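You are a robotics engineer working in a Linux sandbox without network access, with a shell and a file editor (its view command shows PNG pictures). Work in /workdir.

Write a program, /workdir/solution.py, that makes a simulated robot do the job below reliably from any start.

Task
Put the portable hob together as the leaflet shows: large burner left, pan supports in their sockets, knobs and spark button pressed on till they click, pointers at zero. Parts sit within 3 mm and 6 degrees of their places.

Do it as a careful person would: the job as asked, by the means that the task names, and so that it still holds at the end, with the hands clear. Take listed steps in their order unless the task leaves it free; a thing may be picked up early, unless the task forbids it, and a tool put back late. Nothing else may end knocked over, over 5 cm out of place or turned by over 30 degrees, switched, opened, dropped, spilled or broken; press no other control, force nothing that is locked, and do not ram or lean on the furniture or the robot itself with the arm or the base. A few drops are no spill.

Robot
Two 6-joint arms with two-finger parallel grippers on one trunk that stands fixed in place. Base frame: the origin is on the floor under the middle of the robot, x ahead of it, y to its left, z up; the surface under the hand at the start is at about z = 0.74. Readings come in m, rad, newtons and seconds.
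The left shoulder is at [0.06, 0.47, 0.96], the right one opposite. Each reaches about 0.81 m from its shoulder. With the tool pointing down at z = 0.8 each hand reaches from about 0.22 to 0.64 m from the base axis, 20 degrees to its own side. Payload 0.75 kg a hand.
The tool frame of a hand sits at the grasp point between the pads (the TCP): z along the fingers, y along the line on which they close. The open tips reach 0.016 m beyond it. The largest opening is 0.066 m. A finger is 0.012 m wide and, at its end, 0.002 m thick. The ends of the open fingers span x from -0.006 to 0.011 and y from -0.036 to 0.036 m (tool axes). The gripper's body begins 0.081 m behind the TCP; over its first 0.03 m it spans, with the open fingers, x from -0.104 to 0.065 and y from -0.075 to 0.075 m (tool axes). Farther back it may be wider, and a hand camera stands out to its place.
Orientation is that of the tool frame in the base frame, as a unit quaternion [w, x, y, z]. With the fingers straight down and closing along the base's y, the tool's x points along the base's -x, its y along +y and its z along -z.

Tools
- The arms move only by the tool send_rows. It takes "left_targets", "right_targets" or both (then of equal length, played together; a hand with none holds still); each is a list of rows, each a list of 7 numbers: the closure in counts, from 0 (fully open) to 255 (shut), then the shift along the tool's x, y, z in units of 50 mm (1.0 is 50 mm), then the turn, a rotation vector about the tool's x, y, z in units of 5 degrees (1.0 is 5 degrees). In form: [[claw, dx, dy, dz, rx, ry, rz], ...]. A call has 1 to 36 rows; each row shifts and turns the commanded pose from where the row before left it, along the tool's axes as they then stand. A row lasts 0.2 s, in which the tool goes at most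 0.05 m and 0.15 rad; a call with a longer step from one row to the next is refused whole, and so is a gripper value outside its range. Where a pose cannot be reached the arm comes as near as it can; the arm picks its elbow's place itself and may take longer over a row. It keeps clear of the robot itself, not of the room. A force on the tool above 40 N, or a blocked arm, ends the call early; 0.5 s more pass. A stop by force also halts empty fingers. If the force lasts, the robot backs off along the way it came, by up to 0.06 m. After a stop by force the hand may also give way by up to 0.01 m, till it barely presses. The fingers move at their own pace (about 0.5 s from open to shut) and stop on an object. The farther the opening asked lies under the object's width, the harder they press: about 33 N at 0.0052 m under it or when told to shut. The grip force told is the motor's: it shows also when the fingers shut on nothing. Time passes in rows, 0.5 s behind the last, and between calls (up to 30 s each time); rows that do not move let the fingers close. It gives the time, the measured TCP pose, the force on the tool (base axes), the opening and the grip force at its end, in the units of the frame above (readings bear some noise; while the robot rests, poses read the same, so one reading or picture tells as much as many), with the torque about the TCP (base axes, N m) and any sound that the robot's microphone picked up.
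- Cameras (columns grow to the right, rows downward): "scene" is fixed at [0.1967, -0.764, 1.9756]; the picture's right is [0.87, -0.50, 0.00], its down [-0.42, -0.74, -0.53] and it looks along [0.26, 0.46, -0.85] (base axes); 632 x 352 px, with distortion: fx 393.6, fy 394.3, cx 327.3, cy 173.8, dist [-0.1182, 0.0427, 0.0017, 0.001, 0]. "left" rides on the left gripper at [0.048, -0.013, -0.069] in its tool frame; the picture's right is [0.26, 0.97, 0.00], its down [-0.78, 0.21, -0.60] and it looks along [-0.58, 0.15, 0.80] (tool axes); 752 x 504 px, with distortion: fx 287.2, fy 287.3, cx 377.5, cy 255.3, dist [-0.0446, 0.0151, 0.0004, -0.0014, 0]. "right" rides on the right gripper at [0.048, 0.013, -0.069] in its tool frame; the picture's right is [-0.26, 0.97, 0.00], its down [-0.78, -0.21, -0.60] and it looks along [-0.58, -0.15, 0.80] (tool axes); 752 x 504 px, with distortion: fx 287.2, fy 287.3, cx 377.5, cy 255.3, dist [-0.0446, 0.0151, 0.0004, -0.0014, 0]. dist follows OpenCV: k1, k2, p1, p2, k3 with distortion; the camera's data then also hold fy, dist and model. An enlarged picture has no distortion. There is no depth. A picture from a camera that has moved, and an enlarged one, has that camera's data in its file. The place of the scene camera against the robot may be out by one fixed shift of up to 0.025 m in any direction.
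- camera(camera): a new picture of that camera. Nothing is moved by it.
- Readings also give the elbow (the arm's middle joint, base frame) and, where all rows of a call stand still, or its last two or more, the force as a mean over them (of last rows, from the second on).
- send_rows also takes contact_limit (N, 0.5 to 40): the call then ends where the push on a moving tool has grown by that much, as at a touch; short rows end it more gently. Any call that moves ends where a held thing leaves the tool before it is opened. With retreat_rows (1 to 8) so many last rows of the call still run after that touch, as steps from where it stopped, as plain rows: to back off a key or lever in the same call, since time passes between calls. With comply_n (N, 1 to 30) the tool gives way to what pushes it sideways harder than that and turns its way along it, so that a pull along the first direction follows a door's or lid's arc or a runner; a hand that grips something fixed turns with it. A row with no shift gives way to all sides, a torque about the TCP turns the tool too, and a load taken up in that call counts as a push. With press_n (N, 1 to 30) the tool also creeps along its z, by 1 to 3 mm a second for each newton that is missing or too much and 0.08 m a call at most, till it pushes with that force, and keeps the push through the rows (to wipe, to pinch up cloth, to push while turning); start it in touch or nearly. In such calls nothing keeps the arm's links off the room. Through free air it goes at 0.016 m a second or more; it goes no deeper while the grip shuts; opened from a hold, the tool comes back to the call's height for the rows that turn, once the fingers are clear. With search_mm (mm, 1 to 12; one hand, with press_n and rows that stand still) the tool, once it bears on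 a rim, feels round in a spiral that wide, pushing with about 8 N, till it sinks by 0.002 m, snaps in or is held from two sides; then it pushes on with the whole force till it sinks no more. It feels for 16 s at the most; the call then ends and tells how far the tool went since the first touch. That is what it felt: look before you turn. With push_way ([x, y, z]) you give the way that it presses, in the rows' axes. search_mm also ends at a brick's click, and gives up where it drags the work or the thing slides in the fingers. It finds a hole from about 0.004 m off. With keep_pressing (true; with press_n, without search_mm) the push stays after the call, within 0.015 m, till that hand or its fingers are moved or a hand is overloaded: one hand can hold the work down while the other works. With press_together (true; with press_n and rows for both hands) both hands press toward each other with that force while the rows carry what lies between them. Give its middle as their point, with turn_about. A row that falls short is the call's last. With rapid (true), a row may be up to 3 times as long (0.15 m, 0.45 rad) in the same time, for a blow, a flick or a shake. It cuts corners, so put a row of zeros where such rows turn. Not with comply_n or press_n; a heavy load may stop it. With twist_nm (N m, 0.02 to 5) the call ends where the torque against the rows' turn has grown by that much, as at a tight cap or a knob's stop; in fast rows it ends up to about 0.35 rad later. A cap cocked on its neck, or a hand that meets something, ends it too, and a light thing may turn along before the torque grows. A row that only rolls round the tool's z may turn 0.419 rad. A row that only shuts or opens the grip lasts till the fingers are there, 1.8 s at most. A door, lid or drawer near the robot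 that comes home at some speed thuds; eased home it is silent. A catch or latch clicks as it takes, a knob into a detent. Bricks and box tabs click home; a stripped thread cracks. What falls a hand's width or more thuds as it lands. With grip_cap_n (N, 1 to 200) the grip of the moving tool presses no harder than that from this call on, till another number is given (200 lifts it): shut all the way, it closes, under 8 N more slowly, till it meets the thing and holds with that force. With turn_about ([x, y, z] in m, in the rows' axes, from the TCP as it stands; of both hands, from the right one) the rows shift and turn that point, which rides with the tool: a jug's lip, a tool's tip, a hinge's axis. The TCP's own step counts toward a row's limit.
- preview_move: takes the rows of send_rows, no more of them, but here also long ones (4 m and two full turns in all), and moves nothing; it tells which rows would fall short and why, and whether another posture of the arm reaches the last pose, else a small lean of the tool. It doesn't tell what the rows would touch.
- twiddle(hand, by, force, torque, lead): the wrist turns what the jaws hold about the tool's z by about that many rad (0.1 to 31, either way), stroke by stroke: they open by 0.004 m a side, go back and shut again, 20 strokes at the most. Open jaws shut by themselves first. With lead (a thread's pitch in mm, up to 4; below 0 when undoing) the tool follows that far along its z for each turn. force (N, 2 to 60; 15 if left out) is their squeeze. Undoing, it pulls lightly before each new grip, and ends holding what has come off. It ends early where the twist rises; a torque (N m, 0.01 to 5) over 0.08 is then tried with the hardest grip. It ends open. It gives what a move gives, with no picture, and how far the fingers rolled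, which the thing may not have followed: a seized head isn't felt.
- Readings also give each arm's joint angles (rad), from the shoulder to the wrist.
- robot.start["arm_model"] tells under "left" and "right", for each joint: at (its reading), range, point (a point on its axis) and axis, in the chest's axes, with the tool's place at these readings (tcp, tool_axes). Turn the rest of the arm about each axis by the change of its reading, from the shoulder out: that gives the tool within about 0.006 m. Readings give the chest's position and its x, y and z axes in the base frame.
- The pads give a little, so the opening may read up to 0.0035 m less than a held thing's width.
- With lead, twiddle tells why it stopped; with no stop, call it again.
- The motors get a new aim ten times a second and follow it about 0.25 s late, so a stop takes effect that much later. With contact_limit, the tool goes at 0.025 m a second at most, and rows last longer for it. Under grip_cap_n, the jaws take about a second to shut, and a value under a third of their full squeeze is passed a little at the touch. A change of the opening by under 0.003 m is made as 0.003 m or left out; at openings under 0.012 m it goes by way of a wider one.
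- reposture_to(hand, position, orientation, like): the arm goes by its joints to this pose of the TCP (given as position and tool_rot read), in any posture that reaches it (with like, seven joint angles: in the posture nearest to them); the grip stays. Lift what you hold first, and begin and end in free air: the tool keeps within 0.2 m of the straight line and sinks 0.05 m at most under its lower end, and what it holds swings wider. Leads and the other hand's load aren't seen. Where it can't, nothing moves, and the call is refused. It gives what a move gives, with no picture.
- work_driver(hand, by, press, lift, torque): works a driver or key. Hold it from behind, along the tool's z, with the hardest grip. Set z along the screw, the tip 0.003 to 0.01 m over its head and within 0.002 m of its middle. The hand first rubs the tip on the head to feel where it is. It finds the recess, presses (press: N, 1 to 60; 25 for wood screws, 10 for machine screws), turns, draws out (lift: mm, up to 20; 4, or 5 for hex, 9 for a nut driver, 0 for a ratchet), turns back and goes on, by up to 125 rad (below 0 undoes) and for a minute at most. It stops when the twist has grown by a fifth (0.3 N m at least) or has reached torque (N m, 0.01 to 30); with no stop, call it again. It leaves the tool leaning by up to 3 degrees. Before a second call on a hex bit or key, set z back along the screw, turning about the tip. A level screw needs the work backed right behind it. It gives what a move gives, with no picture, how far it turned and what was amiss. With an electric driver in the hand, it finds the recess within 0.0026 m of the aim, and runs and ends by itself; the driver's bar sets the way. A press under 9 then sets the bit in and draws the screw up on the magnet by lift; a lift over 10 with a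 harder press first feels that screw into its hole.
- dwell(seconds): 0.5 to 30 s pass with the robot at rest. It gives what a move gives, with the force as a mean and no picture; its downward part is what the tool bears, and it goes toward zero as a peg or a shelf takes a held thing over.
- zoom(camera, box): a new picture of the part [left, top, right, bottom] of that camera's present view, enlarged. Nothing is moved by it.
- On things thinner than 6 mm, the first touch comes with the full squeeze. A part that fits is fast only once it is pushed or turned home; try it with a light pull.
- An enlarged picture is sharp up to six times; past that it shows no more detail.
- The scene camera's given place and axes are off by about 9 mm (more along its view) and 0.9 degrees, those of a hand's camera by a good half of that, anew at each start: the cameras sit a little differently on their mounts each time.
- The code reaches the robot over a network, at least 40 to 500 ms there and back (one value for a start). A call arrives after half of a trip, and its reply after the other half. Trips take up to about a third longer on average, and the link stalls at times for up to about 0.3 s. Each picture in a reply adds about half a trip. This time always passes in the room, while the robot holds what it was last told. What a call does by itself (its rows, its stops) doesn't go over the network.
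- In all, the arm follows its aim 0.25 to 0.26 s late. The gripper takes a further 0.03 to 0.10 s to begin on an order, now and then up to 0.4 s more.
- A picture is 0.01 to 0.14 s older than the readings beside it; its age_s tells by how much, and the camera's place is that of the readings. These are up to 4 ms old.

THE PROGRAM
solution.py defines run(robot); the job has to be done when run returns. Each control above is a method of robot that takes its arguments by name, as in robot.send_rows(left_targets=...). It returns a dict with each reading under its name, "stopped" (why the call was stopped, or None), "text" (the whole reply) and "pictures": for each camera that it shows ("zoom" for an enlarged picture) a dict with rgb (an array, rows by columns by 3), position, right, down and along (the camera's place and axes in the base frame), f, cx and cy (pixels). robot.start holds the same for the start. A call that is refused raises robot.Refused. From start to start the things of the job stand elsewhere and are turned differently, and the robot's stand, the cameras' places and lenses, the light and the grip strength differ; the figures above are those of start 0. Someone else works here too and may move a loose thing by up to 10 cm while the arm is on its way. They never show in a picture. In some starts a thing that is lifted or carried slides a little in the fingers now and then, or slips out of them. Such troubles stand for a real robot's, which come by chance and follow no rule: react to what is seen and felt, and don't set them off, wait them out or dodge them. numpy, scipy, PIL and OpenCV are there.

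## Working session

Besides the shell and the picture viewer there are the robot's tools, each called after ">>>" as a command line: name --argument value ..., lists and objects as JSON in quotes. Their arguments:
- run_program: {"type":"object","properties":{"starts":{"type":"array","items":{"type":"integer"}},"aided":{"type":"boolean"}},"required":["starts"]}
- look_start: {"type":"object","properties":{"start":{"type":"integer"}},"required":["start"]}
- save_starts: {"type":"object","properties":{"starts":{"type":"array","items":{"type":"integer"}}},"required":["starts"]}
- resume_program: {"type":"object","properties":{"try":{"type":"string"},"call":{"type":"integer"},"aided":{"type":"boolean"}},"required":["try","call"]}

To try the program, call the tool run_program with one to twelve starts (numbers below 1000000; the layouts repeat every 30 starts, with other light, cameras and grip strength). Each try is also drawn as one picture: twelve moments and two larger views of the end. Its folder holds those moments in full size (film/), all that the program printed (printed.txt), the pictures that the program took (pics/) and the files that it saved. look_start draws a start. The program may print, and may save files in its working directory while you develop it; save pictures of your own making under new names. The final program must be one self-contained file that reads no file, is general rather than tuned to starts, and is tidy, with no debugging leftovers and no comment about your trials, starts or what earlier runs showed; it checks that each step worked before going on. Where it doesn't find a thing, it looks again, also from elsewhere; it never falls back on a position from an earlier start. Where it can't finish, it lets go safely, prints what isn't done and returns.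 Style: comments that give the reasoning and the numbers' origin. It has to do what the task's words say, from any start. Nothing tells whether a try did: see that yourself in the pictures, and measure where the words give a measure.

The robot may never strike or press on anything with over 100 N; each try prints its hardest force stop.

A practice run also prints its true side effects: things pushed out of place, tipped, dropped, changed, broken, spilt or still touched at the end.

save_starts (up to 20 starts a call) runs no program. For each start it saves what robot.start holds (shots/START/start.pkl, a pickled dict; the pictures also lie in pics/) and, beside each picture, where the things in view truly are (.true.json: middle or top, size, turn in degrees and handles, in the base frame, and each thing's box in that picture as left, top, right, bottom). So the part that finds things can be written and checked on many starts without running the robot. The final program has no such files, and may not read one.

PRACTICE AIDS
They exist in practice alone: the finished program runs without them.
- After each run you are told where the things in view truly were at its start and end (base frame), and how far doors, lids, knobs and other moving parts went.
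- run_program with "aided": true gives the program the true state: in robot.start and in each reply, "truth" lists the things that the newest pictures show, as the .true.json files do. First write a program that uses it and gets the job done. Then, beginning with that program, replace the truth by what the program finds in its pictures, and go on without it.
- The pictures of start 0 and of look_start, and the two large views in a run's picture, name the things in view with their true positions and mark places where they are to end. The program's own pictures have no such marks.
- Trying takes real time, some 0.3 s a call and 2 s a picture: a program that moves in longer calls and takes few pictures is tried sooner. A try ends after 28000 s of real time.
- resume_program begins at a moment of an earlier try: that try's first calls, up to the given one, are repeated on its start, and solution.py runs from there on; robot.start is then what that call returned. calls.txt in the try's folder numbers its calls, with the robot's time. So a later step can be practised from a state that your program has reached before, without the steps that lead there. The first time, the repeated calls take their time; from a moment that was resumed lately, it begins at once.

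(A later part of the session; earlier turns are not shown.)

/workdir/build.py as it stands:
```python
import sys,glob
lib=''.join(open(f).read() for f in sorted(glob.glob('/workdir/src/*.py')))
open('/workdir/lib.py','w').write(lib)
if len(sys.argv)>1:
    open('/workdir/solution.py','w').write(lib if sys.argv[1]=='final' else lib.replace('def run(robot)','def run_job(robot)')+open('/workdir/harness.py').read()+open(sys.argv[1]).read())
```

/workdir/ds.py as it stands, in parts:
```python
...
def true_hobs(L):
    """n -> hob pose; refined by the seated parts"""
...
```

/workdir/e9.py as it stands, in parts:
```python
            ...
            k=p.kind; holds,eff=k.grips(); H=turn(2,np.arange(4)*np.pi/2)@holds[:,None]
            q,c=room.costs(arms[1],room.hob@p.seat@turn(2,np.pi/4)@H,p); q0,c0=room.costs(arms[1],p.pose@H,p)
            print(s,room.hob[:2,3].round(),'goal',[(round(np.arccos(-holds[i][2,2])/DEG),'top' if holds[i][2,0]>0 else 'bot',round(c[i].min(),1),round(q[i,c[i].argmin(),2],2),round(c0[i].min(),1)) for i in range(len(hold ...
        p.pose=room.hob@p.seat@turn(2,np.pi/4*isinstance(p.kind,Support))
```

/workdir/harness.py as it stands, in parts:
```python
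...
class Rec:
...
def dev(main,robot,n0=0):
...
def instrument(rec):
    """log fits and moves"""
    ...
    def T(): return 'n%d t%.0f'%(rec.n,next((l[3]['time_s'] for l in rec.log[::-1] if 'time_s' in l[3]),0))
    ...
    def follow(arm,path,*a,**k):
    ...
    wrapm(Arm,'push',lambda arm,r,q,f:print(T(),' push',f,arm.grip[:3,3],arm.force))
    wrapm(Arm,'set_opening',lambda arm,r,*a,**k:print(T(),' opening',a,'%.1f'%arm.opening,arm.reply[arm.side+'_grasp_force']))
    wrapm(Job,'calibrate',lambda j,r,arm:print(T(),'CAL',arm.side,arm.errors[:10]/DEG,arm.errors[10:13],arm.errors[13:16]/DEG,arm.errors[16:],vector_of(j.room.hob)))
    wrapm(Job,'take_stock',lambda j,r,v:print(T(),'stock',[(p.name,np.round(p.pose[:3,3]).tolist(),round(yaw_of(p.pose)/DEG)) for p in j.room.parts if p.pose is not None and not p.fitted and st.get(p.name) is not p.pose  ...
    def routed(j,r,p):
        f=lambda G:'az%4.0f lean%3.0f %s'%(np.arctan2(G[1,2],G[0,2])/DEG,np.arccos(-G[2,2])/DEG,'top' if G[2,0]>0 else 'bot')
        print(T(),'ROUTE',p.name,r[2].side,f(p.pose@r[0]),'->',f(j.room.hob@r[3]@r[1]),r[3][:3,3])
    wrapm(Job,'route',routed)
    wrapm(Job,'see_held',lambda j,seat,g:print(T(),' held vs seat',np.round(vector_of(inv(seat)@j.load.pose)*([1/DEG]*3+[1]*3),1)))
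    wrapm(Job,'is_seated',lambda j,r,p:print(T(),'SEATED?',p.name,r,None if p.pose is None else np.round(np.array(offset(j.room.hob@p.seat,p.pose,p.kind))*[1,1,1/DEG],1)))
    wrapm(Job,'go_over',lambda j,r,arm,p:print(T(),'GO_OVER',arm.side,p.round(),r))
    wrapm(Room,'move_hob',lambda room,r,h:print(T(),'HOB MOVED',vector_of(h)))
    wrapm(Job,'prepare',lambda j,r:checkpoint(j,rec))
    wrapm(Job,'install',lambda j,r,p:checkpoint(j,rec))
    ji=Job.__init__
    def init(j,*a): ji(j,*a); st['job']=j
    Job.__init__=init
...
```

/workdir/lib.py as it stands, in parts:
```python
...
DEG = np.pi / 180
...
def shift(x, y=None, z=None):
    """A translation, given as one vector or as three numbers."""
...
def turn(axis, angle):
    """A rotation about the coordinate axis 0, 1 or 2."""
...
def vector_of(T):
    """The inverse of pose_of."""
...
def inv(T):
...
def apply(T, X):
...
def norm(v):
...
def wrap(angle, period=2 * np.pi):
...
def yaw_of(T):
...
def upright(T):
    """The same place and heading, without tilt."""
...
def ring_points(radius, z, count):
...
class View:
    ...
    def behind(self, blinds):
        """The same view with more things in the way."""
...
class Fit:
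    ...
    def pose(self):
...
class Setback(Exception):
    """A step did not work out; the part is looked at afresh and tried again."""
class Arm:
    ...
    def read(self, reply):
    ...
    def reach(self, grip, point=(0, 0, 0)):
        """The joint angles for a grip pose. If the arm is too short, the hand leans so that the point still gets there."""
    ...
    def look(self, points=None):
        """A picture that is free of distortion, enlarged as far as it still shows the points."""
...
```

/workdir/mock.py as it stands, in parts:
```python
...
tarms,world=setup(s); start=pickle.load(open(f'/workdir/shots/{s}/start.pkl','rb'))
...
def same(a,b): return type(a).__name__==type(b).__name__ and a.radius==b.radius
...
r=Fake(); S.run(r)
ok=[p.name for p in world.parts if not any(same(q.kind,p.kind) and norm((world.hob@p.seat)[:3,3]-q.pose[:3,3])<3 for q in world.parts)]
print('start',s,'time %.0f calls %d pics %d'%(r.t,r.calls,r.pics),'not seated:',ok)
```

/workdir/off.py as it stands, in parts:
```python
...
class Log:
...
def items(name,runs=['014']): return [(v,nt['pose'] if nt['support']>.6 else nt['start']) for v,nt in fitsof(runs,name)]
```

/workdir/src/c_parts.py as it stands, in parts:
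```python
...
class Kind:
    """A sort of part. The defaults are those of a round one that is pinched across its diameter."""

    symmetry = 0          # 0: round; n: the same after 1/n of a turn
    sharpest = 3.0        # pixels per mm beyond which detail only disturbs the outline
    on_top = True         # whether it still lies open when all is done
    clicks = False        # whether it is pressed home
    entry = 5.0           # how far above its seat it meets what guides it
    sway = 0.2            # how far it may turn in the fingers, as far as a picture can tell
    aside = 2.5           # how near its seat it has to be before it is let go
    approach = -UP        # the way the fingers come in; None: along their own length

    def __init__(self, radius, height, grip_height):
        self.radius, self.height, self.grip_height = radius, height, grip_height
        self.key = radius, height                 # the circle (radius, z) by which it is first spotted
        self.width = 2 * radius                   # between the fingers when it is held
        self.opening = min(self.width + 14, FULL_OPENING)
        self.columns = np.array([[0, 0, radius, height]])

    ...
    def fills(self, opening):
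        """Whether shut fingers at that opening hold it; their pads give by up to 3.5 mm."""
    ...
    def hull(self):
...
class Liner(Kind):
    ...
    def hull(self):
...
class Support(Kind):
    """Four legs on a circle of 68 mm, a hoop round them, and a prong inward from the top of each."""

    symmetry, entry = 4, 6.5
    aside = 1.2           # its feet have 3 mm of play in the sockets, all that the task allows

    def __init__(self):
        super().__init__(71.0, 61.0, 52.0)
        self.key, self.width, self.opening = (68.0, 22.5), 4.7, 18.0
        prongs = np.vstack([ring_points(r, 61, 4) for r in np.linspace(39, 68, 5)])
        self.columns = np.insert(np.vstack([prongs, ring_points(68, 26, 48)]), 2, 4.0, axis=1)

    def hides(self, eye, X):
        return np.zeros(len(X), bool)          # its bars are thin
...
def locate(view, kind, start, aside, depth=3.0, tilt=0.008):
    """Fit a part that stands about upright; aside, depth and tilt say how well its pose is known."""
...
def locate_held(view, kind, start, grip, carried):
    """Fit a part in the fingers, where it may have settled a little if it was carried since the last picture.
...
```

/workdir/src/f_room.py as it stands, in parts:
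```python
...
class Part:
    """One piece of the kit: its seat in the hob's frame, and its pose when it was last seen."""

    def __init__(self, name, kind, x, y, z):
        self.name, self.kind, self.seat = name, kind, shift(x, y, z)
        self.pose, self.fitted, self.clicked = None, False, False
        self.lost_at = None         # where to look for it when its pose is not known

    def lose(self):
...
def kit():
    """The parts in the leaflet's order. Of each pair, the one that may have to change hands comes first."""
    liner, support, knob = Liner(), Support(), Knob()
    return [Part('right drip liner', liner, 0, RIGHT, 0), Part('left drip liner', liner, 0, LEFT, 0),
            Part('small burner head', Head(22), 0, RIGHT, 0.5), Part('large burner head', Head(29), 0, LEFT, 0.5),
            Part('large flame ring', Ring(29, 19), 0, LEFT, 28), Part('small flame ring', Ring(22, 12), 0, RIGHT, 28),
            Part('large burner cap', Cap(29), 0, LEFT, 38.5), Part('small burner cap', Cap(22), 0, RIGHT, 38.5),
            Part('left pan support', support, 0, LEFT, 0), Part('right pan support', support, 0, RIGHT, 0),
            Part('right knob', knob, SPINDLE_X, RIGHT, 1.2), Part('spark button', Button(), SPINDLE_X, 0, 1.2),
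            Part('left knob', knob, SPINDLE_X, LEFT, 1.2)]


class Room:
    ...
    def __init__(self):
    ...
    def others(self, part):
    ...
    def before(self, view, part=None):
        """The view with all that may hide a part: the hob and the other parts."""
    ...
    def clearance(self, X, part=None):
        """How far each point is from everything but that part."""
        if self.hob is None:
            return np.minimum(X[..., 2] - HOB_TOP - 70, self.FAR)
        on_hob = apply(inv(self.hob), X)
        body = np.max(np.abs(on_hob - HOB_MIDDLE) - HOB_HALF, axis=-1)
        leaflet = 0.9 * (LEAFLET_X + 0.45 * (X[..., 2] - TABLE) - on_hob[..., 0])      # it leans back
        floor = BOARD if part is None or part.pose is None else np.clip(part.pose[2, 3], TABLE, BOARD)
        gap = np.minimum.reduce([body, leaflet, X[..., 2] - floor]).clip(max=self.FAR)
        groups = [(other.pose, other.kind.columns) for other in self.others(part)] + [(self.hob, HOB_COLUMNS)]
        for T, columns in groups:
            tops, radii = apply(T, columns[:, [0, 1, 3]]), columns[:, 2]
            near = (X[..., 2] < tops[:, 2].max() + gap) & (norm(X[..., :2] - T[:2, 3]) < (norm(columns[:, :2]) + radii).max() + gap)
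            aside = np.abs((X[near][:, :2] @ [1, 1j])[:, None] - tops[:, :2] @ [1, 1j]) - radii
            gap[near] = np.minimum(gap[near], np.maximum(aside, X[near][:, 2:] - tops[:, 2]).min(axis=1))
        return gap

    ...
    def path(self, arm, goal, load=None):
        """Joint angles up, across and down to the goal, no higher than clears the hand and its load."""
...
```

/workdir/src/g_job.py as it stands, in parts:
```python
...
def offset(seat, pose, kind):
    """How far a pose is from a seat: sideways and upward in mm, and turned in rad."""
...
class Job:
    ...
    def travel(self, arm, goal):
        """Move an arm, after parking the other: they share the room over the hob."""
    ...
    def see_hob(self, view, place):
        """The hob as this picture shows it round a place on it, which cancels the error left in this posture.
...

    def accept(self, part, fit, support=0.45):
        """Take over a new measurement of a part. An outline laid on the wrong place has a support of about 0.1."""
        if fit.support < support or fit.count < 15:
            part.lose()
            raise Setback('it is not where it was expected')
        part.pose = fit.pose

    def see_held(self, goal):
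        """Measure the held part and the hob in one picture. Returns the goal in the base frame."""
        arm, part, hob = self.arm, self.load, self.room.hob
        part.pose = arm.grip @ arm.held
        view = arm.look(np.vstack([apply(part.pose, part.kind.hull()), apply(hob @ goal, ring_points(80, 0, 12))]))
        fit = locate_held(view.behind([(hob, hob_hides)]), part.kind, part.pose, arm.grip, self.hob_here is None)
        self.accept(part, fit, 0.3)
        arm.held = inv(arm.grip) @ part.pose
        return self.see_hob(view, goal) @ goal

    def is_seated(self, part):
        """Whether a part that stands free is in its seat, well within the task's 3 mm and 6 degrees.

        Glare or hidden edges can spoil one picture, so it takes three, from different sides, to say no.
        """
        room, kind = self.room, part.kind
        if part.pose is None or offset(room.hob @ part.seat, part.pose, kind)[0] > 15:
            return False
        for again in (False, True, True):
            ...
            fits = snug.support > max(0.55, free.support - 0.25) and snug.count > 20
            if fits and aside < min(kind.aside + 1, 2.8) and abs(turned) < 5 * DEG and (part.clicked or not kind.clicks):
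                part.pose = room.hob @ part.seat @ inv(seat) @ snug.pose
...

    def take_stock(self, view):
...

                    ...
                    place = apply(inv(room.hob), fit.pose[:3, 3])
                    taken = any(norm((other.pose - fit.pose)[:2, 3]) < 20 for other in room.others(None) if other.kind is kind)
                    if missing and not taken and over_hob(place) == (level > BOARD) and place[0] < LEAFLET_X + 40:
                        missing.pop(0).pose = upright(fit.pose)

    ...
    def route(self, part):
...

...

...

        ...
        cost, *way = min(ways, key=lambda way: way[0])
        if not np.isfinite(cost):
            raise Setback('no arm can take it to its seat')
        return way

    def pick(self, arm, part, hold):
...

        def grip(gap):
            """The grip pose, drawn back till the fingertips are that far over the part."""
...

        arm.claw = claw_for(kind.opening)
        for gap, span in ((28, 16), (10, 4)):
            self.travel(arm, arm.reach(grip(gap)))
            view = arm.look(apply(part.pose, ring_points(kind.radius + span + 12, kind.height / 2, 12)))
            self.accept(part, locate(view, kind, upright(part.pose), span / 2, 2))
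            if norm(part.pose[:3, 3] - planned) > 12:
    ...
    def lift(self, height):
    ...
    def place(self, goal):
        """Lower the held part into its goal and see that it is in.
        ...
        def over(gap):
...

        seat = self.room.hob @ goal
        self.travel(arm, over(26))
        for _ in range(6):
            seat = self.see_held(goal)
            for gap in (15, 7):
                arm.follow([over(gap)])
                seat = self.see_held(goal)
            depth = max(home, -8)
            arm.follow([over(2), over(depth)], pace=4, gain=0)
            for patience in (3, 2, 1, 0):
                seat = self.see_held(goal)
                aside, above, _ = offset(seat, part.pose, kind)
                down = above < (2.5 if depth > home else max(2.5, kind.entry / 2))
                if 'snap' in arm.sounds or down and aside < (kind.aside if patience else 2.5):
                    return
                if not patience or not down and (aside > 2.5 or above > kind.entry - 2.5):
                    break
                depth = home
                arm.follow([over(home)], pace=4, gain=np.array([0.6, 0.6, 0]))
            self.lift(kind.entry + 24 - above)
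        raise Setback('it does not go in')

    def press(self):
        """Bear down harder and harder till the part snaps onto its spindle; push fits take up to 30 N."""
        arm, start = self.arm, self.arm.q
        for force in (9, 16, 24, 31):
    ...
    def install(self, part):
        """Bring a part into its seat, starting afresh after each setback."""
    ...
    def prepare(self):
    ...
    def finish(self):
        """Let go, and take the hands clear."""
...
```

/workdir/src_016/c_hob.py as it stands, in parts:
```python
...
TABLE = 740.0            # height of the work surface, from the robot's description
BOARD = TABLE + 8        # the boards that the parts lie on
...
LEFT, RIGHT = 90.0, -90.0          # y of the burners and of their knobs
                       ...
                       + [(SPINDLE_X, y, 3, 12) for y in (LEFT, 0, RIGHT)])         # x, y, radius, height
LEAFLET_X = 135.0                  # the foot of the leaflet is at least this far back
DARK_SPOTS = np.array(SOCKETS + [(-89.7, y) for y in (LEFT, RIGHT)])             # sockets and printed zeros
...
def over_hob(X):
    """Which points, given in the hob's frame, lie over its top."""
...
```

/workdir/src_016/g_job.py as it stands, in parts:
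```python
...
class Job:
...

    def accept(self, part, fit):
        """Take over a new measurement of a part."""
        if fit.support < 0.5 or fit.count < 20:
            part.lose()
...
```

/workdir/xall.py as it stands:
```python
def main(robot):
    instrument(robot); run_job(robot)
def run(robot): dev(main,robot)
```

View /workdir/v/m2.png

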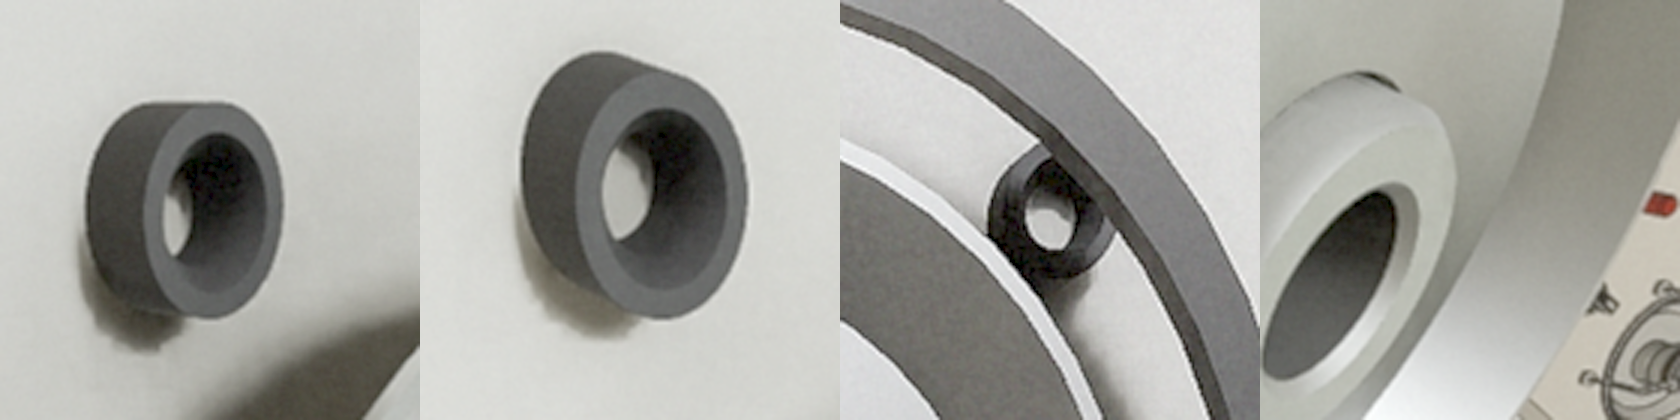

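```bash
cd /workdir && grep -l "truly" -r runs/017_start11 --include=*.txt --include=*.json | head -3; ls runs/017_start11/film; python - <<'EOF'
def sub(f,a,b,n=1):
    s=open(f).read(); assert s.count(a)>=1,(f,a); open(f,'w').write(s.replace(a,b) if n==0 else s.replace(a,b,n))
def block(f,a,b,new):
    s=open(f).read(); i=s.index(a); j=s.index(b,i+1) if b else len(s); open(f,'w').write(s[:i]+new+s[j:])
P='src/c_parts.py'; J='src/g_job.py'; R='src/f_room.py'; H='src/c_hob.py'
sub(P,"    aside = 2.5           # how near its seat it has to be before it is let go\n","")
sub(P,"    aside = 1.2           # its feet have 3 mm of play in the sockets, all that the task allows\n","")
sub(R,'''    def __init__(self, name, kind, x, y, z):
        self.name, self.kind, self.seat = name, kind, shift(x, y, z)''','''    def __init__(self, name, kind, x, y, z, yaw=0.0):
        self.name, self.kind, self.seat = name, kind, shift(x, y, z) @ turn(2, yaw)''')
sub(R,"Part('left pan support', support, 0, LEFT, 0), Part('right pan support', support, 0, RIGHT, 0),","Part('left pan support', support, 0, LEFT, 0, 45 * DEG), Part('right pan support', support, 0, RIGHT, 0, 45 * DEG),")
sub(H,"LEAFLET_X = 135.0                  # the foot of the leaflet is at least this far back","LEAFLET_X, LEAFLET_HALF = 135.0, 330.0       # the leaflet's foot is at least this far back, and within this y")
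sub(R,"        leaflet = 0.9 * (LEAFLET_X + 0.45 * (X[..., 2] - TABLE) - on_hob[..., 0])      # it leans back\n","        leaflet = np.maximum(0.9 * (LEAFLET_X + 0.45 * (X[..., 2] - TABLE) - on_hob[..., 0]),      # it leans back\n                             np.abs(on_hob[..., 1]) - LEAFLET_HALF)\n")
sub(J,"aside < min(kind.aside + 1, 2.8)","aside < 2.7")
block(J,"    def see_held","    def is_seated",'''    def see_held(self, goal):
        """Measure the held part and the hob in one picture. Returns the goal in the base frame, and whether the part was made out."""
        arm, part, hob = self.arm, self.load, self.room.hob
        if not part.kind.fills(arm.opening):
            raise Setback('it has slipped out of the fingers')
        part.pose = arm.grip @ arm.held
        view = arm.look(np.vstack([apply(part.pose, part.kind.hull()), apply(hob @ goal, ring_points(80, 0, 12))]))
        fit = locate_held(view.behind([(hob, hob_hides)]), part.kind, part.pose, arm.grip, self.hob_here is None)
        made_out = fit.support > 0.3 and fit.count > 15
        if made_out:
            part.pose, arm.held = fit.pose, inv(arm.grip) @ fit.pose
        return self.see_hob(view, goal) @ goal, made_out

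''')
block(J,"        seat = self.room.hob @ goal\n        self.travel(arm, over(26))","    def press",'''        seat = self.room.hob @ goal
        for _ in range(6):
            self.travel(arm, over(26))
            for gap in (15, 7, None):
                seat, made_out = self.see_held(goal)
                if gap:
                    arm.follow([over(gap)])
            if not made_out:
                raise Setback('it has shifted too far in the fingers')
            depth = max(home, -8)
            arm.follow([over(2), over(depth)], pace=4, gain=0)
            for patience in (2, 1, 0):
                seat, made_out = self.see_held(goal)
                aside, above, _ = offset(seat, part.pose, kind)
                down = made_out and above < (2.5 if depth > home else max(2.5, kind.entry / 2))
                if 'snap' in arm.sounds or down and aside < (1.8 if patience else 2.5):
                    return
                if not (patience and made_out and aside < 3 and (down or above < kind.entry - 2.5)):
                    break
                depth = home
                arm.follow([over(home)], pace=4, gain=np.array([0.6, 0.6, 0]))
            self.lift(kind.entry + 16 - above)
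        raise Setback('it does not go in')

''')
sub(J,'''        for gap, span in ((28, 16), (10, 4)):
            self.travel(arm, arm.reach(grip(gap)))
            view = arm.look(apply(part.pose, ring_points(kind.radius + span + 12, kind.height / 2, 12)))
            self.accept(part, locate(view, kind, upright(part.pose), span / 2, 2))''','''        for gap, aside, depth in ((28, 8, 3), (10, 2, 2)):
            self.travel(arm, arm.reach(grip(gap)))
            view = arm.look(apply(part.pose, ring_points(kind.radius + 2 * aside + 12, kind.height / 2, 12)))
            self.accept(part, locate(self.room.before(view, part), kind, upright(part.pose), aside, depth))''')
sub(J,'''    def accept(self, part, fit, support=0.45):
        """Take over a new measurement of a part. An outline laid on the wrong place has a support of about 0.1."""
        if fit.support < support or fit.count < 15:''','''    def accept(self, part, fit):
        """Take over a new measurement of a part. An outline laid on the wrong place finds a support of 0.3 at most."""
        if fit.support < 0.42 or fit.count < 15:''')
sub(J,'''        if not np.isfinite(cost):
            raise Setback('no arm''','''        if not np.isfinite(cost):
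            part.lose()             # it may have been seen amiss
            raise Setback('no arm''')
sub(J,'''                    taken = any(norm((other.pose - fit.pose)[:2, 3]) < 20 for other in room.others(None) if other.kind is kind)
                    if missing and not taken and over_hob(place) == (level > BOARD) and place[0] < LEAFLET_X + 40:
                        missing.pop(0).pose = upright(fit.pose)''','''                    rivals = [other for other in room.others(None) if other.kind is kind or not other.fitted]
                    taken = any(norm((other.pose - fit.pose)[:2, 3]) < 20 for other in rivals)
                    if missing and not taken and over_hob(place) == (level > BOARD) and place[0] < LEAFLET_X + 40:
                        missing.pop(0).pose = shift(0, 0, max(-place[2], 0) * (level > BOARD)) @ upright(fit.pose)''')
sub('harness.py',"lambda j,seat,g:print(T(),' held vs seat',np.round(vector_of(inv(seat)@j.load.pose)","lambda j,seat,g:print(T(),' held vs seat',np.round(vector_of(inv(seat[0])@j.load.pose)")
sub('mock.py',"ok=[p.name for p in world.parts if not any(same(q.kind,p.kind) and norm((world.hob@p.seat)[:3,3]-q.pose[:3,3])<3 for q in world.parts)]","ok=[p.name for p in world.parts if not any(same(q.kind,p.kind) and norm((world.hob@p.seat)[:3,3]-q.pose[:3,3])<3 and abs(offset(world.hob@p.seat,q.pose,p.kind)[2])<.1 for q in world.parts)]")
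for f in ('mc.py','t.py','e9.py'):
    s=open(f).read(); open(f,'w').write(s.replace("@turn(2,np.pi/4*isinstance(p.kind,Support))","").replace("p.seat@turn(2,np.pi/4)","p.seat"))
open('judge.py','w').write('''"""python judge.py RUN : true end state of aided runs against the task's limits (independent of the program's seats)"""
import sys,re
from ds import *
PLACES={'drip liner':[(0,90,804),(0,-90,804)],'large burner head':[(0,90,814)],'small burner head':[(0,-90,814)],'large flame ring':[(0,90,833)],'small flame ring':[(0,-90,833)],
 'large burner cap':[(0,90,842)],'small burner cap':[(0,-90,842)],'pan support':[(0,90,828),(0,-90,828)],'hob knob':[(-120,90,812),(-120,-90,812)],'spark button':[(-120,0,807.5)]}
def verdict(things,H,hobyaw):
    out=[]; good=True
    for name,places in PLACES.items():
        for x,y,z in places:
            c=[(norm(apply(inv(H),np.array(t['centre'])*1e3)[:2]-[x,y]),i) for i,t in enumerate(things) if t['name']==name]
            if not c: out.append(name[:9]+' unseen'); continue
            d,i=min(c); t=things[i]; dz=t['centre'][2]*1e3-z; yaw=wrap(t['yaw']-hobyaw,90) if 'support' in name else wrap(t['yaw']-hobyaw,360) if 'knob' in name else 0
            ok=np.hypot(d,dz)<3 and abs(yaw)<6 and t.get('tilt',0)<6; good&=ok
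            out.append('%s%s %.1f%s%s'%('' if ok else '!!',''.join(w[0] for w in name.split()),d,'/z%+.0f'%dz if abs(dz)>1.1 else '','/y%d'%yaw if abs(yaw)>1 else ''))
    return ('OK   ' if good else 'FAIL ')+' '.join(out)
if __name__=='__main__':
  for d in sorted(glob.glob('/workdir/runs/'+sys.argv[1]+'*'),key=lambda d:int(re.findall(r'start(\\d+)',d)[0])):
    L=Log(d); TH=true_hobs(L); H=TH[max(TH)]; things=[]
    for l in L.log[::-1]:
        if l[1]=='zoom':
            for t in l[3].get('truth') or []:
                if t['name'] in PLACES and over_hob(apply(inv(H),np.array(t['centre'])*1e3)) and sum(u['name']==t['name'] for u in things)<len(PLACES[t['name']]) and not any(u['name']==t['name'] and norm(np.subtract(u['centre'],t['centre']))<.06 for u in things): things.append(t)
    print(os.path.basename(d),verdict(things,H,yaw_of(H)/DEG-90))
''')
open('xs.py','w').write('''def main(robot):
    instrument(robot); job=Job(robot); job.prepare()
    for part in job.room.parts[8:10]: job.install(part)
    job.finish()
def run(robot): dev(main,robot)
''')
EOF
python build.py xall.py; python judge.py 017; python mock.py 27; grep -v "^n[0-9]\|CHECK\|MOCK touch" /tmp/mock/m_start27/log.txt;  grep ROUTE /tmp/mock/m_start27/log.txt
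```

```text
00_0s.png
01_32s.png
02_65s.png
03_124s.png
04_172s.png
05_218s.png
06_271s.png
07_339s.png
08_421s.png
09_582s.png
10_718s.png
11_876s.png
017_start1 FAIL dl 0.5 dl 0.9 lbh 0.8 sbh 0.5 lfr 0.8 sfr 0.5 lbc 1.6 sbc 0.8 !!ps 0.5/y-44 !!ps 1.4/y-44 hk 0.4 hk 0.6 sb 0.3
017_start5 FAIL dl 1.2 dl 0.8 lbh 0.8 sbh 0.2 lfr 1.2 sfr 0.2 lbc 1.2 sbc 1.1 !!ps 0.8/y-44 !!ps 1.2/y-44 hk 0.2 hk 0.2/y1 sb 0.2
017_start8 FAIL dl 0.8 dl 0.6 lbh 0.9 sbh 0.8 lfr 0.7 sfr 0.6 lbc 0.8 sbc 0.6 !!ps 1.7/y44 !!ps 1.5/y-44 hk 0.4/y1 hk 0.6 sb 0.1
017_start9 FAIL dl 0.3 !!dl 179.8 large bur unseen small bur unseen large fla unseen small fla unseen large bur unseen small bur unseen pan suppo unseen pan suppo unseen hob knob unseen hob knob unseen spark but unseen
017_start10 OK   dl 1.0 dl 0.7 lbh 0.2 sbh 0.3 lfr 0.2 sfr 1.0 lbc 0.2 small bur unseen pan suppo unseen pan suppo unseen hob knob unseen hob knob unseen spark but unseen
017_start11 FAIL dl 1.0 dl 0.7 lbh 0.5 sbh 1.1 lfr 1.0 sfr 1.6 lbc 1.0 sbc 0.3 !!ps 0.5/y44 !!ps 1.3/y44 hk 0.6 hk 0.3 sb 0.7
calls 391 cpu 81
start 27 time 741 calls 245 pics 144 not seated: []
  call 325 send_rows None ['heard: snap']
  call 348 send_rows None ['heard: snap']
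  call 371 send_rows None ['heard: snap']
The hob is put together.
n43 t112 ROUTE right drip liner left az-112 lean 43 bot -> az -67 lean 43 bot [ 0. 90.  0.]
n63 t146 ROUTE right drip liner right az  68 lean 43 bot -> az  83 lean 43 bot [  0. -90.   0.]
n85 t181 ROUTE left drip liner left az -77 lean 43 bot -> az -67 lean 43 bot [ 0. 90.  0.]
n107 t216 ROUTE small burner head left az -17 lean 37 top -> az -37 lean 37 top [ 0.  90.   0.5]
n127 t251 ROUTE small burner head right az  33 lean 34 top -> az  -7 lean 34 top [  0.  -90.    0.5]
n150 t294 ROUTE large burner head left az -82 lean 40 top -> az -47 lean 40 top [ 0.  90.   0.5]
n171 t334 ROUTE large flame ring right az  75 lean 31 top -> az  48 lean 31 top [ 0. 90. 28.]
n190 t369 ROUTE small flame ring right az -85 lean 22 top -> az -12 lean 22 top [  0. -90.  28.]
n209 t404 ROUTE large burner cap right az 110 lean 31 top -> az  48 lean 31 top [ 0.  90.  38.5]
n228 t440 ROUTE small burner cap right az  20 lean 19 top -> az  38 lean 19 top [  0.  -90.   38.5]
n246 t467 ROUTE left pan support right az 135 lean 25 bot -> az  43 lean 25 bot [ 0. 90.  0.]
n265 t505 ROUTE right pan support right az  45 lean 25 top -> az  43 lean 25 top [  0. -90.   0.]
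n284 t538 ROUTE right knob left az  33 lean 25 top -> az -42 lean 25 top [-120.   45.    0.]
n304 t578 ROUTE right knob right az-161 lean  0 bot -> az  -2 lean  0 top [-120.   -90.     1.2]
n329 t623 ROUTE spark button left az-117 lean 35 top -> az -62 lean 35 top [-120.     0.     1.2]
n352 t665 ROUTE left knob left az -32 lean 20 top -> az  -2 lean 20 top [-120.    90.     1.2]
```

```bash
cd /workdir && sed -i "s/if not c: out.append(name\[:9\]+' unseen'); continue/if not c: out.append('!!'+name[:9]); good=False; continue/" judge.py && python build.py xs.py
```

```text
(no output)
```

>>> run_program --starts '[9,12,13,27]' --aided true

```text
start 9: the program ran to its end; ended at 276 s after 88 calls; force stops 0; side effects: none; picture: runs/018_start9/film.png
truly, at the start (base frame, m): portable hob middle [0.572, -0.111, 0.776], turned -89.0 degrees; drip liner middle [0.454, 0.282, 0.755], turned -87.0 degrees; large burner head middle [0.576, 0.164, 0.765], turned -87.0 degrees; large flame ring middle [0.567, -0.358, 0.756], turned -90.0 degrees; large burner cap middle [0.479, -0.358, 0.754], turned -90.0 degrees; pan support middle [0.442, -0.482, 0.779], turned -90.0 degrees; drip liner middle [0.614, 0.291, 0.755], turned -87.0 degrees; small burner head middle [0.661, 0.169, 0.765], turned -87.0 degrees; small flame ring middle [0.402, -0.358, 0.756], turned -90.0 degrees; small burner cap middle [0.649, -0.358, 0.754], turned -90.0 degrees; pan support middle [0.612, -0.482, 0.779], turned -90.0 degrees; hob knob middle [0.501, 0.155, 0.761], turned -62.0 degrees; hob knob middle [0.407, 0.149, 0.761], turned -127.0 degrees; spark button middle [0.452, 0.192, 0.757], turned -177.0 degrees; drip liner board middle [0.537, 0.242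, 0.752], turned -87.0 degrees; pan support board middle [0.527, -0.44, 0.744], turned -90.0 degrees
truly, at the end (base frame, m): portable hob middle [0.572, -0.111, 0.776], turned -89.0 degrees; drip liner middle [0.454, 0.282, 0.755], turned -87.0 degrees; large burner head middle [0.576, 0.164, 0.765], turned -87.0 degrees; large flame ring middle [0.567, -0.358, 0.756], turned -90.0 degrees; large burner cap middle [0.479, -0.358, 0.754], turned -90.0 degrees; pan support middle [0.6, -0.2, 0.828], turned -89.0 degrees; drip liner middle [0.614, 0.291, 0.755], turned -87.0 degrees; small burner head middle [0.661, 0.169, 0.765], turned -87.0 degrees; small flame ring middle [0.402, -0.358, 0.756], turned -90.0 degrees; small burner cap middle [0.649, -0.358, 0.754], turned -90.0 degrees; pan support middle [0.595, -0.021, 0.828], turned -89.0 degrees; hob knob middle [0.501, 0.155, 0.761], turned -62.0 degrees; hob knob middle [0.407, 0.149, 0.761], turned -127.0 degrees; spark button middle [0.452, 0.192, 0.757], turned -177.0 degrees; pan support board middle [0.527, -0.44, 0.744], turned -90.0 degrees; drip liner board middle [0.537, 0.242, 0.752], turned -87.0 degrees
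calls 88 cpu 53

start 12: the program ran to its end; ended at 268 s after 100 calls; force stops 0; side effects: none; picture: runs/018_start12/film.png
truly, at the start (base frame, m): portable hob middle [0.547, -0.105, 0.776], turned -90.0 degrees; drip liner middle [0.484, 0.303, 0.755], turned -92.0 degrees; large burner head middle [0.594, 0.174, 0.765], turned -92.0 degrees; large flame ring middle [0.567, -0.358, 0.756], turned -90.0 degrees; large burner cap middle [0.479, -0.358, 0.754], turned -90.0 degrees; pan support middle [0.442, -0.482, 0.779], turned -90.0 degrees; drip liner middle [0.644, 0.297, 0.755], turned -92.0 degrees; small burner head middle [0.679, 0.17, 0.765], turned -92.0 degrees; small flame ring middle [0.402, -0.358, 0.756], turned -90.0 degrees; small burner cap middle [0.649, -0.358, 0.754], turned -90.0 degrees; pan support middle [0.612, -0.482, 0.779], turned -90.0 degrees; hob knob middle [0.519, 0.172, 0.761], turned -67.0 degrees; hob knob middle [0.424, 0.175, 0.761], turned -132.0 degrees; spark button middle [0.473, 0.214, 0.757], turned 178.0 degrees
truly, at the end (base frame, m): portable hob middle [0.547, -0.105, 0.776], turned -90.0 degrees; drip liner middle [0.484, 0.303, 0.755], turned -92.0 degrees; large burner head middle [0.594, 0.174, 0.765], turned -92.0 degrees; large flame ring middle [0.567, -0.358, 0.756], turned -90.0 degrees; large burner cap middle [0.479, -0.358, 0.754], turned -90.0 degrees; pan support middle [0.574, -0.015, 0.828], turned 180.0 degrees; drip liner middle [0.644, 0.297, 0.755], turned -92.0 degrees; small burner head middle [0.679, 0.17, 0.765], turned -92.0 degrees; small flame ring middle [0.402, -0.358, 0.756], turned -90.0 degrees; small burner cap middle [0.649, -0.358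, 0.754], turned -90.0 degrees; pan support middle [0.574, -0.195, 0.828], turned -90.0 degrees; hob knob middle [0.519, 0.172, 0.761], turned -67.0 degrees; hob knob middle [0.424, 0.175, 0.761], turned -132.0 degrees; pan support board middle [0.527, -0.44, 0.744], turned -90.0 degrees; drip liner board middle [0.563, 0.255, 0.752], turned -92.0 degrees
calls 100 cpu 54

start 13: the program ran to its end; ended at 237 s after 79 calls; force stops 0; side effects: none; picture: runs/018_start13/film.png
truly, at the start (base frame, m): portable hob middle [0.501, -0.152, 0.776], turned -92.0 degrees; drip liner middle [0.434, 0.258, 0.755], turned -93.0 degrees; large burner head middle [0.542, 0.128, 0.765], turned -93.0 degrees; large flame ring middle [0.517, -0.408, 0.756], turned -90.0 degrees; large burner cap middle [0.429, -0.408, 0.754], turned -90.0 degrees; pan support middle [0.392, -0.532, 0.779], turned -90.0 degrees; drip liner middle [0.593, 0.25, 0.755], turned -93.0 degrees; small burner head middle [0.627, 0.123, 0.765], turned -93.0 degrees; small flame ring middle [0.352, -0.408, 0.756], turned -90.0 degrees; small burner cap middle [0.599, -0.408, 0.754], turned -90.0 degrees; pan support middle [0.562, -0.532, 0.779], turned -90.0 degrees; hob knob middle [0.467, 0.126, 0.761], turned -68.0 degrees; hob knob middle [0.372, 0.131, 0.761], turned -133.0 degrees; spark button middle [0.422, 0.169, 0.757], turned 177.0 degrees; pan support board middle [0.477, -0.49, 0.744], turned -90.0 degrees; drip liner board middle [0.511, 0.209, 0.752], turned -93.0 degrees
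truly, at the end (base frame, m): portable hob middle [0.501, -0.152, 0.776], turned -92.0 degrees; drip liner middle [0.434, 0.258, 0.755], turned -93.0 degrees; large burner head middle [0.542, 0.128, 0.765], turned -93.0 degrees; large flame ring middle [0.517, -0.408, 0.756], turned -90.0 degrees; large burner cap middle [0.429, -0.408, 0.754], turned -90.0 degrees; pan support middle [0.524, -0.243, 0.828], turned -2.0 degrees; drip liner middle [0.593, 0.25, 0.755], turned -93.0 degrees; small burner head middle [0.627, 0.123, 0.765], turned -93.0 degrees; small flame ring middle [0.352, -0.408, 0.756], turned -90.0 degrees; small burner cap middle [0.599, -0.408, 0.754], turned -90.0 degrees; pan support middle [0.531, -0.063, 0.828], turned -92.0 degrees; hob knob middle [0.467, 0.126, 0.761], turned -68.0 degrees; hob knob middle [0.372, 0.131, 0.761], turned -133.0 degrees; spark button middle [0.422, 0.169, 0.757], turned 177.0 degrees; pan support board middle [0.477, -0.49, 0.744], turned -90.0 degrees; drip liner board middle [0.511, 0.209, 0.752], turned -93.0 degrees
calls 79 cpu 47

start 27: the program ran to its end; ended at 224 s after 79 calls; force stops 0; side effects: none; picture: runs/018_start27/film.png
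truly, at the start (base frame, m): portable hob middle [0.565, -0.105, 0.776], turned -92.0 degrees; drip liner middle [0.448, 0.281, 0.755], turned -82.0 degrees; large burner head middle [0.578, 0.173, 0.765], turned -82.0 degrees; large flame ring middle [0.567, -0.358, 0.756], turned -90.0 degrees; large burner cap middle [0.479, -0.358, 0.754], turned -90.0 degrees; pan support middle [0.442, -0.482, 0.779], turned -90.0 degrees; drip liner middle [0.606, 0.303, 0.755], turned -82.0 degrees; small burner head middle [0.663, 0.184, 0.765], turned -82.0 degrees; small flame ring middle [0.402, -0.358, 0.756], turned -90.0 degrees; small burner cap middle [0.649, -0.358, 0.754], turned -90.0 degrees; pan support middle [0.612, -0.482, 0.779], turned -90.0 degrees; hob knob middle [0.505, 0.158, 0.761], turned -57.0 degrees; hob knob middle [0.411, 0.145, 0.761], turned -122.0 degrees; spark button middle [0.452, 0.191, 0.757], turned -172.0 degrees; pan support board middle [0.527, -0.44, 0.744], turned -90.0 degrees; drip liner board middle [0.533, 0.247, 0.752], turned -82.0 degrees
truly, at the end (base frame, m): portable hob middle [0.565, -0.105, 0.776], turned -92.0 degrees; drip liner middle [0.448, 0.281, 0.755], turned -82.0 degrees; large burner head middle [0.578, 0.173, 0.765], turned -82.0 degrees; large flame ring middle [0.567, -0.358, 0.756], turned -90.0 degrees; large burner cap middle [0.479, -0.358, 0.754], turned -90.0 degrees; pan support middle [0.588, -0.196, 0.828], turned 178.0 degrees; drip liner middle [0.606, 0.303, 0.755], turned -82.0 degrees; small burner head middle [0.663, 0.184, 0.765], turned -82.0 degrees; small flame ring middle [0.402, -0.358, 0.756], turned -90.0 degrees; small burner cap middle [0.649, -0.358, 0.754], turned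 -90.0 degrees; pan support middle [0.596, -0.016, 0.828], turned -92.0 degrees; hob knob middle [0.505, 0.158, 0.761], turned -57.0 degrees; hob knob middle [0.411, 0.145, 0.761], turned -122.0 degrees; spark button middle [0.452, 0.191, 0.757], turned -172.0 degrees; pan support board middle [0.527, -0.44, 0.744], turned -90.0 degrees; drip liner board middle [0.533, 0.247, 0.752], turned -82.0 degrees
calls 79 cpu 44
```

```bash
cd /workdir && ls && wc -l src/*.py && cat build.py && cat xall.py
```

```text
a1.py
a2.py
a3.py
a4.py
ba.py
ba2.py
build.py
cal.py
cal0_left.pkl
cal0_right.pkl
cands.pkl
dev
ds.py
e1.py
e2.py
e3.py
e4.py
e5.py
e6.py
e7.py
e8.py
e9.py
ev.py
ev1.py
ev2.py
ev3.py
ev4.py
fin.py
fing.py
geo.py
harness.py
judge.py
lagfit.py
lagfit2.py
lagfit3.py
lagfit4.py
lg.sh
lib.py
mc.py
mock.py
mont.py
mounts.py
off.py
ov.py
pics
runs
shots
sm.py
solution.py
src
src_016
start0
study.pkl
study.py
study2.py
t.py
t2.py
tab.py
tr.py
v
views.pkl
views2.pkl
x1.py
x2.py
x3.py
x4.py
x5.py
xall.py
xs.py
   92 src/a_geom.py
  231 src/b_view.py
  114 src/c_hob.py
  289 src/c_parts.py
   41 src/d_hand.py
  262 src/e_arm.py
  148 src/f_room.py
  375 src/g_job.py
 1552 total
import sys,glob
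lib=''.join(open(f).read() for f in sorted(glob.glob('/workdir/src/*.py')))
open('/workdir/lib.py','w').write(lib)
if len(sys.argv)>1:
    open('/workdir/solution.py','w').write(lib if sys.argv[1]=='final' else lib.replace('def run(robot)','def run_job(robot)')+open('/workdir/harness.py').read()+open(sys.argv[1]).read())
def main(robot):
    instrument(robot); run_job(robot)
def run(robot): dev(main,robot)
```

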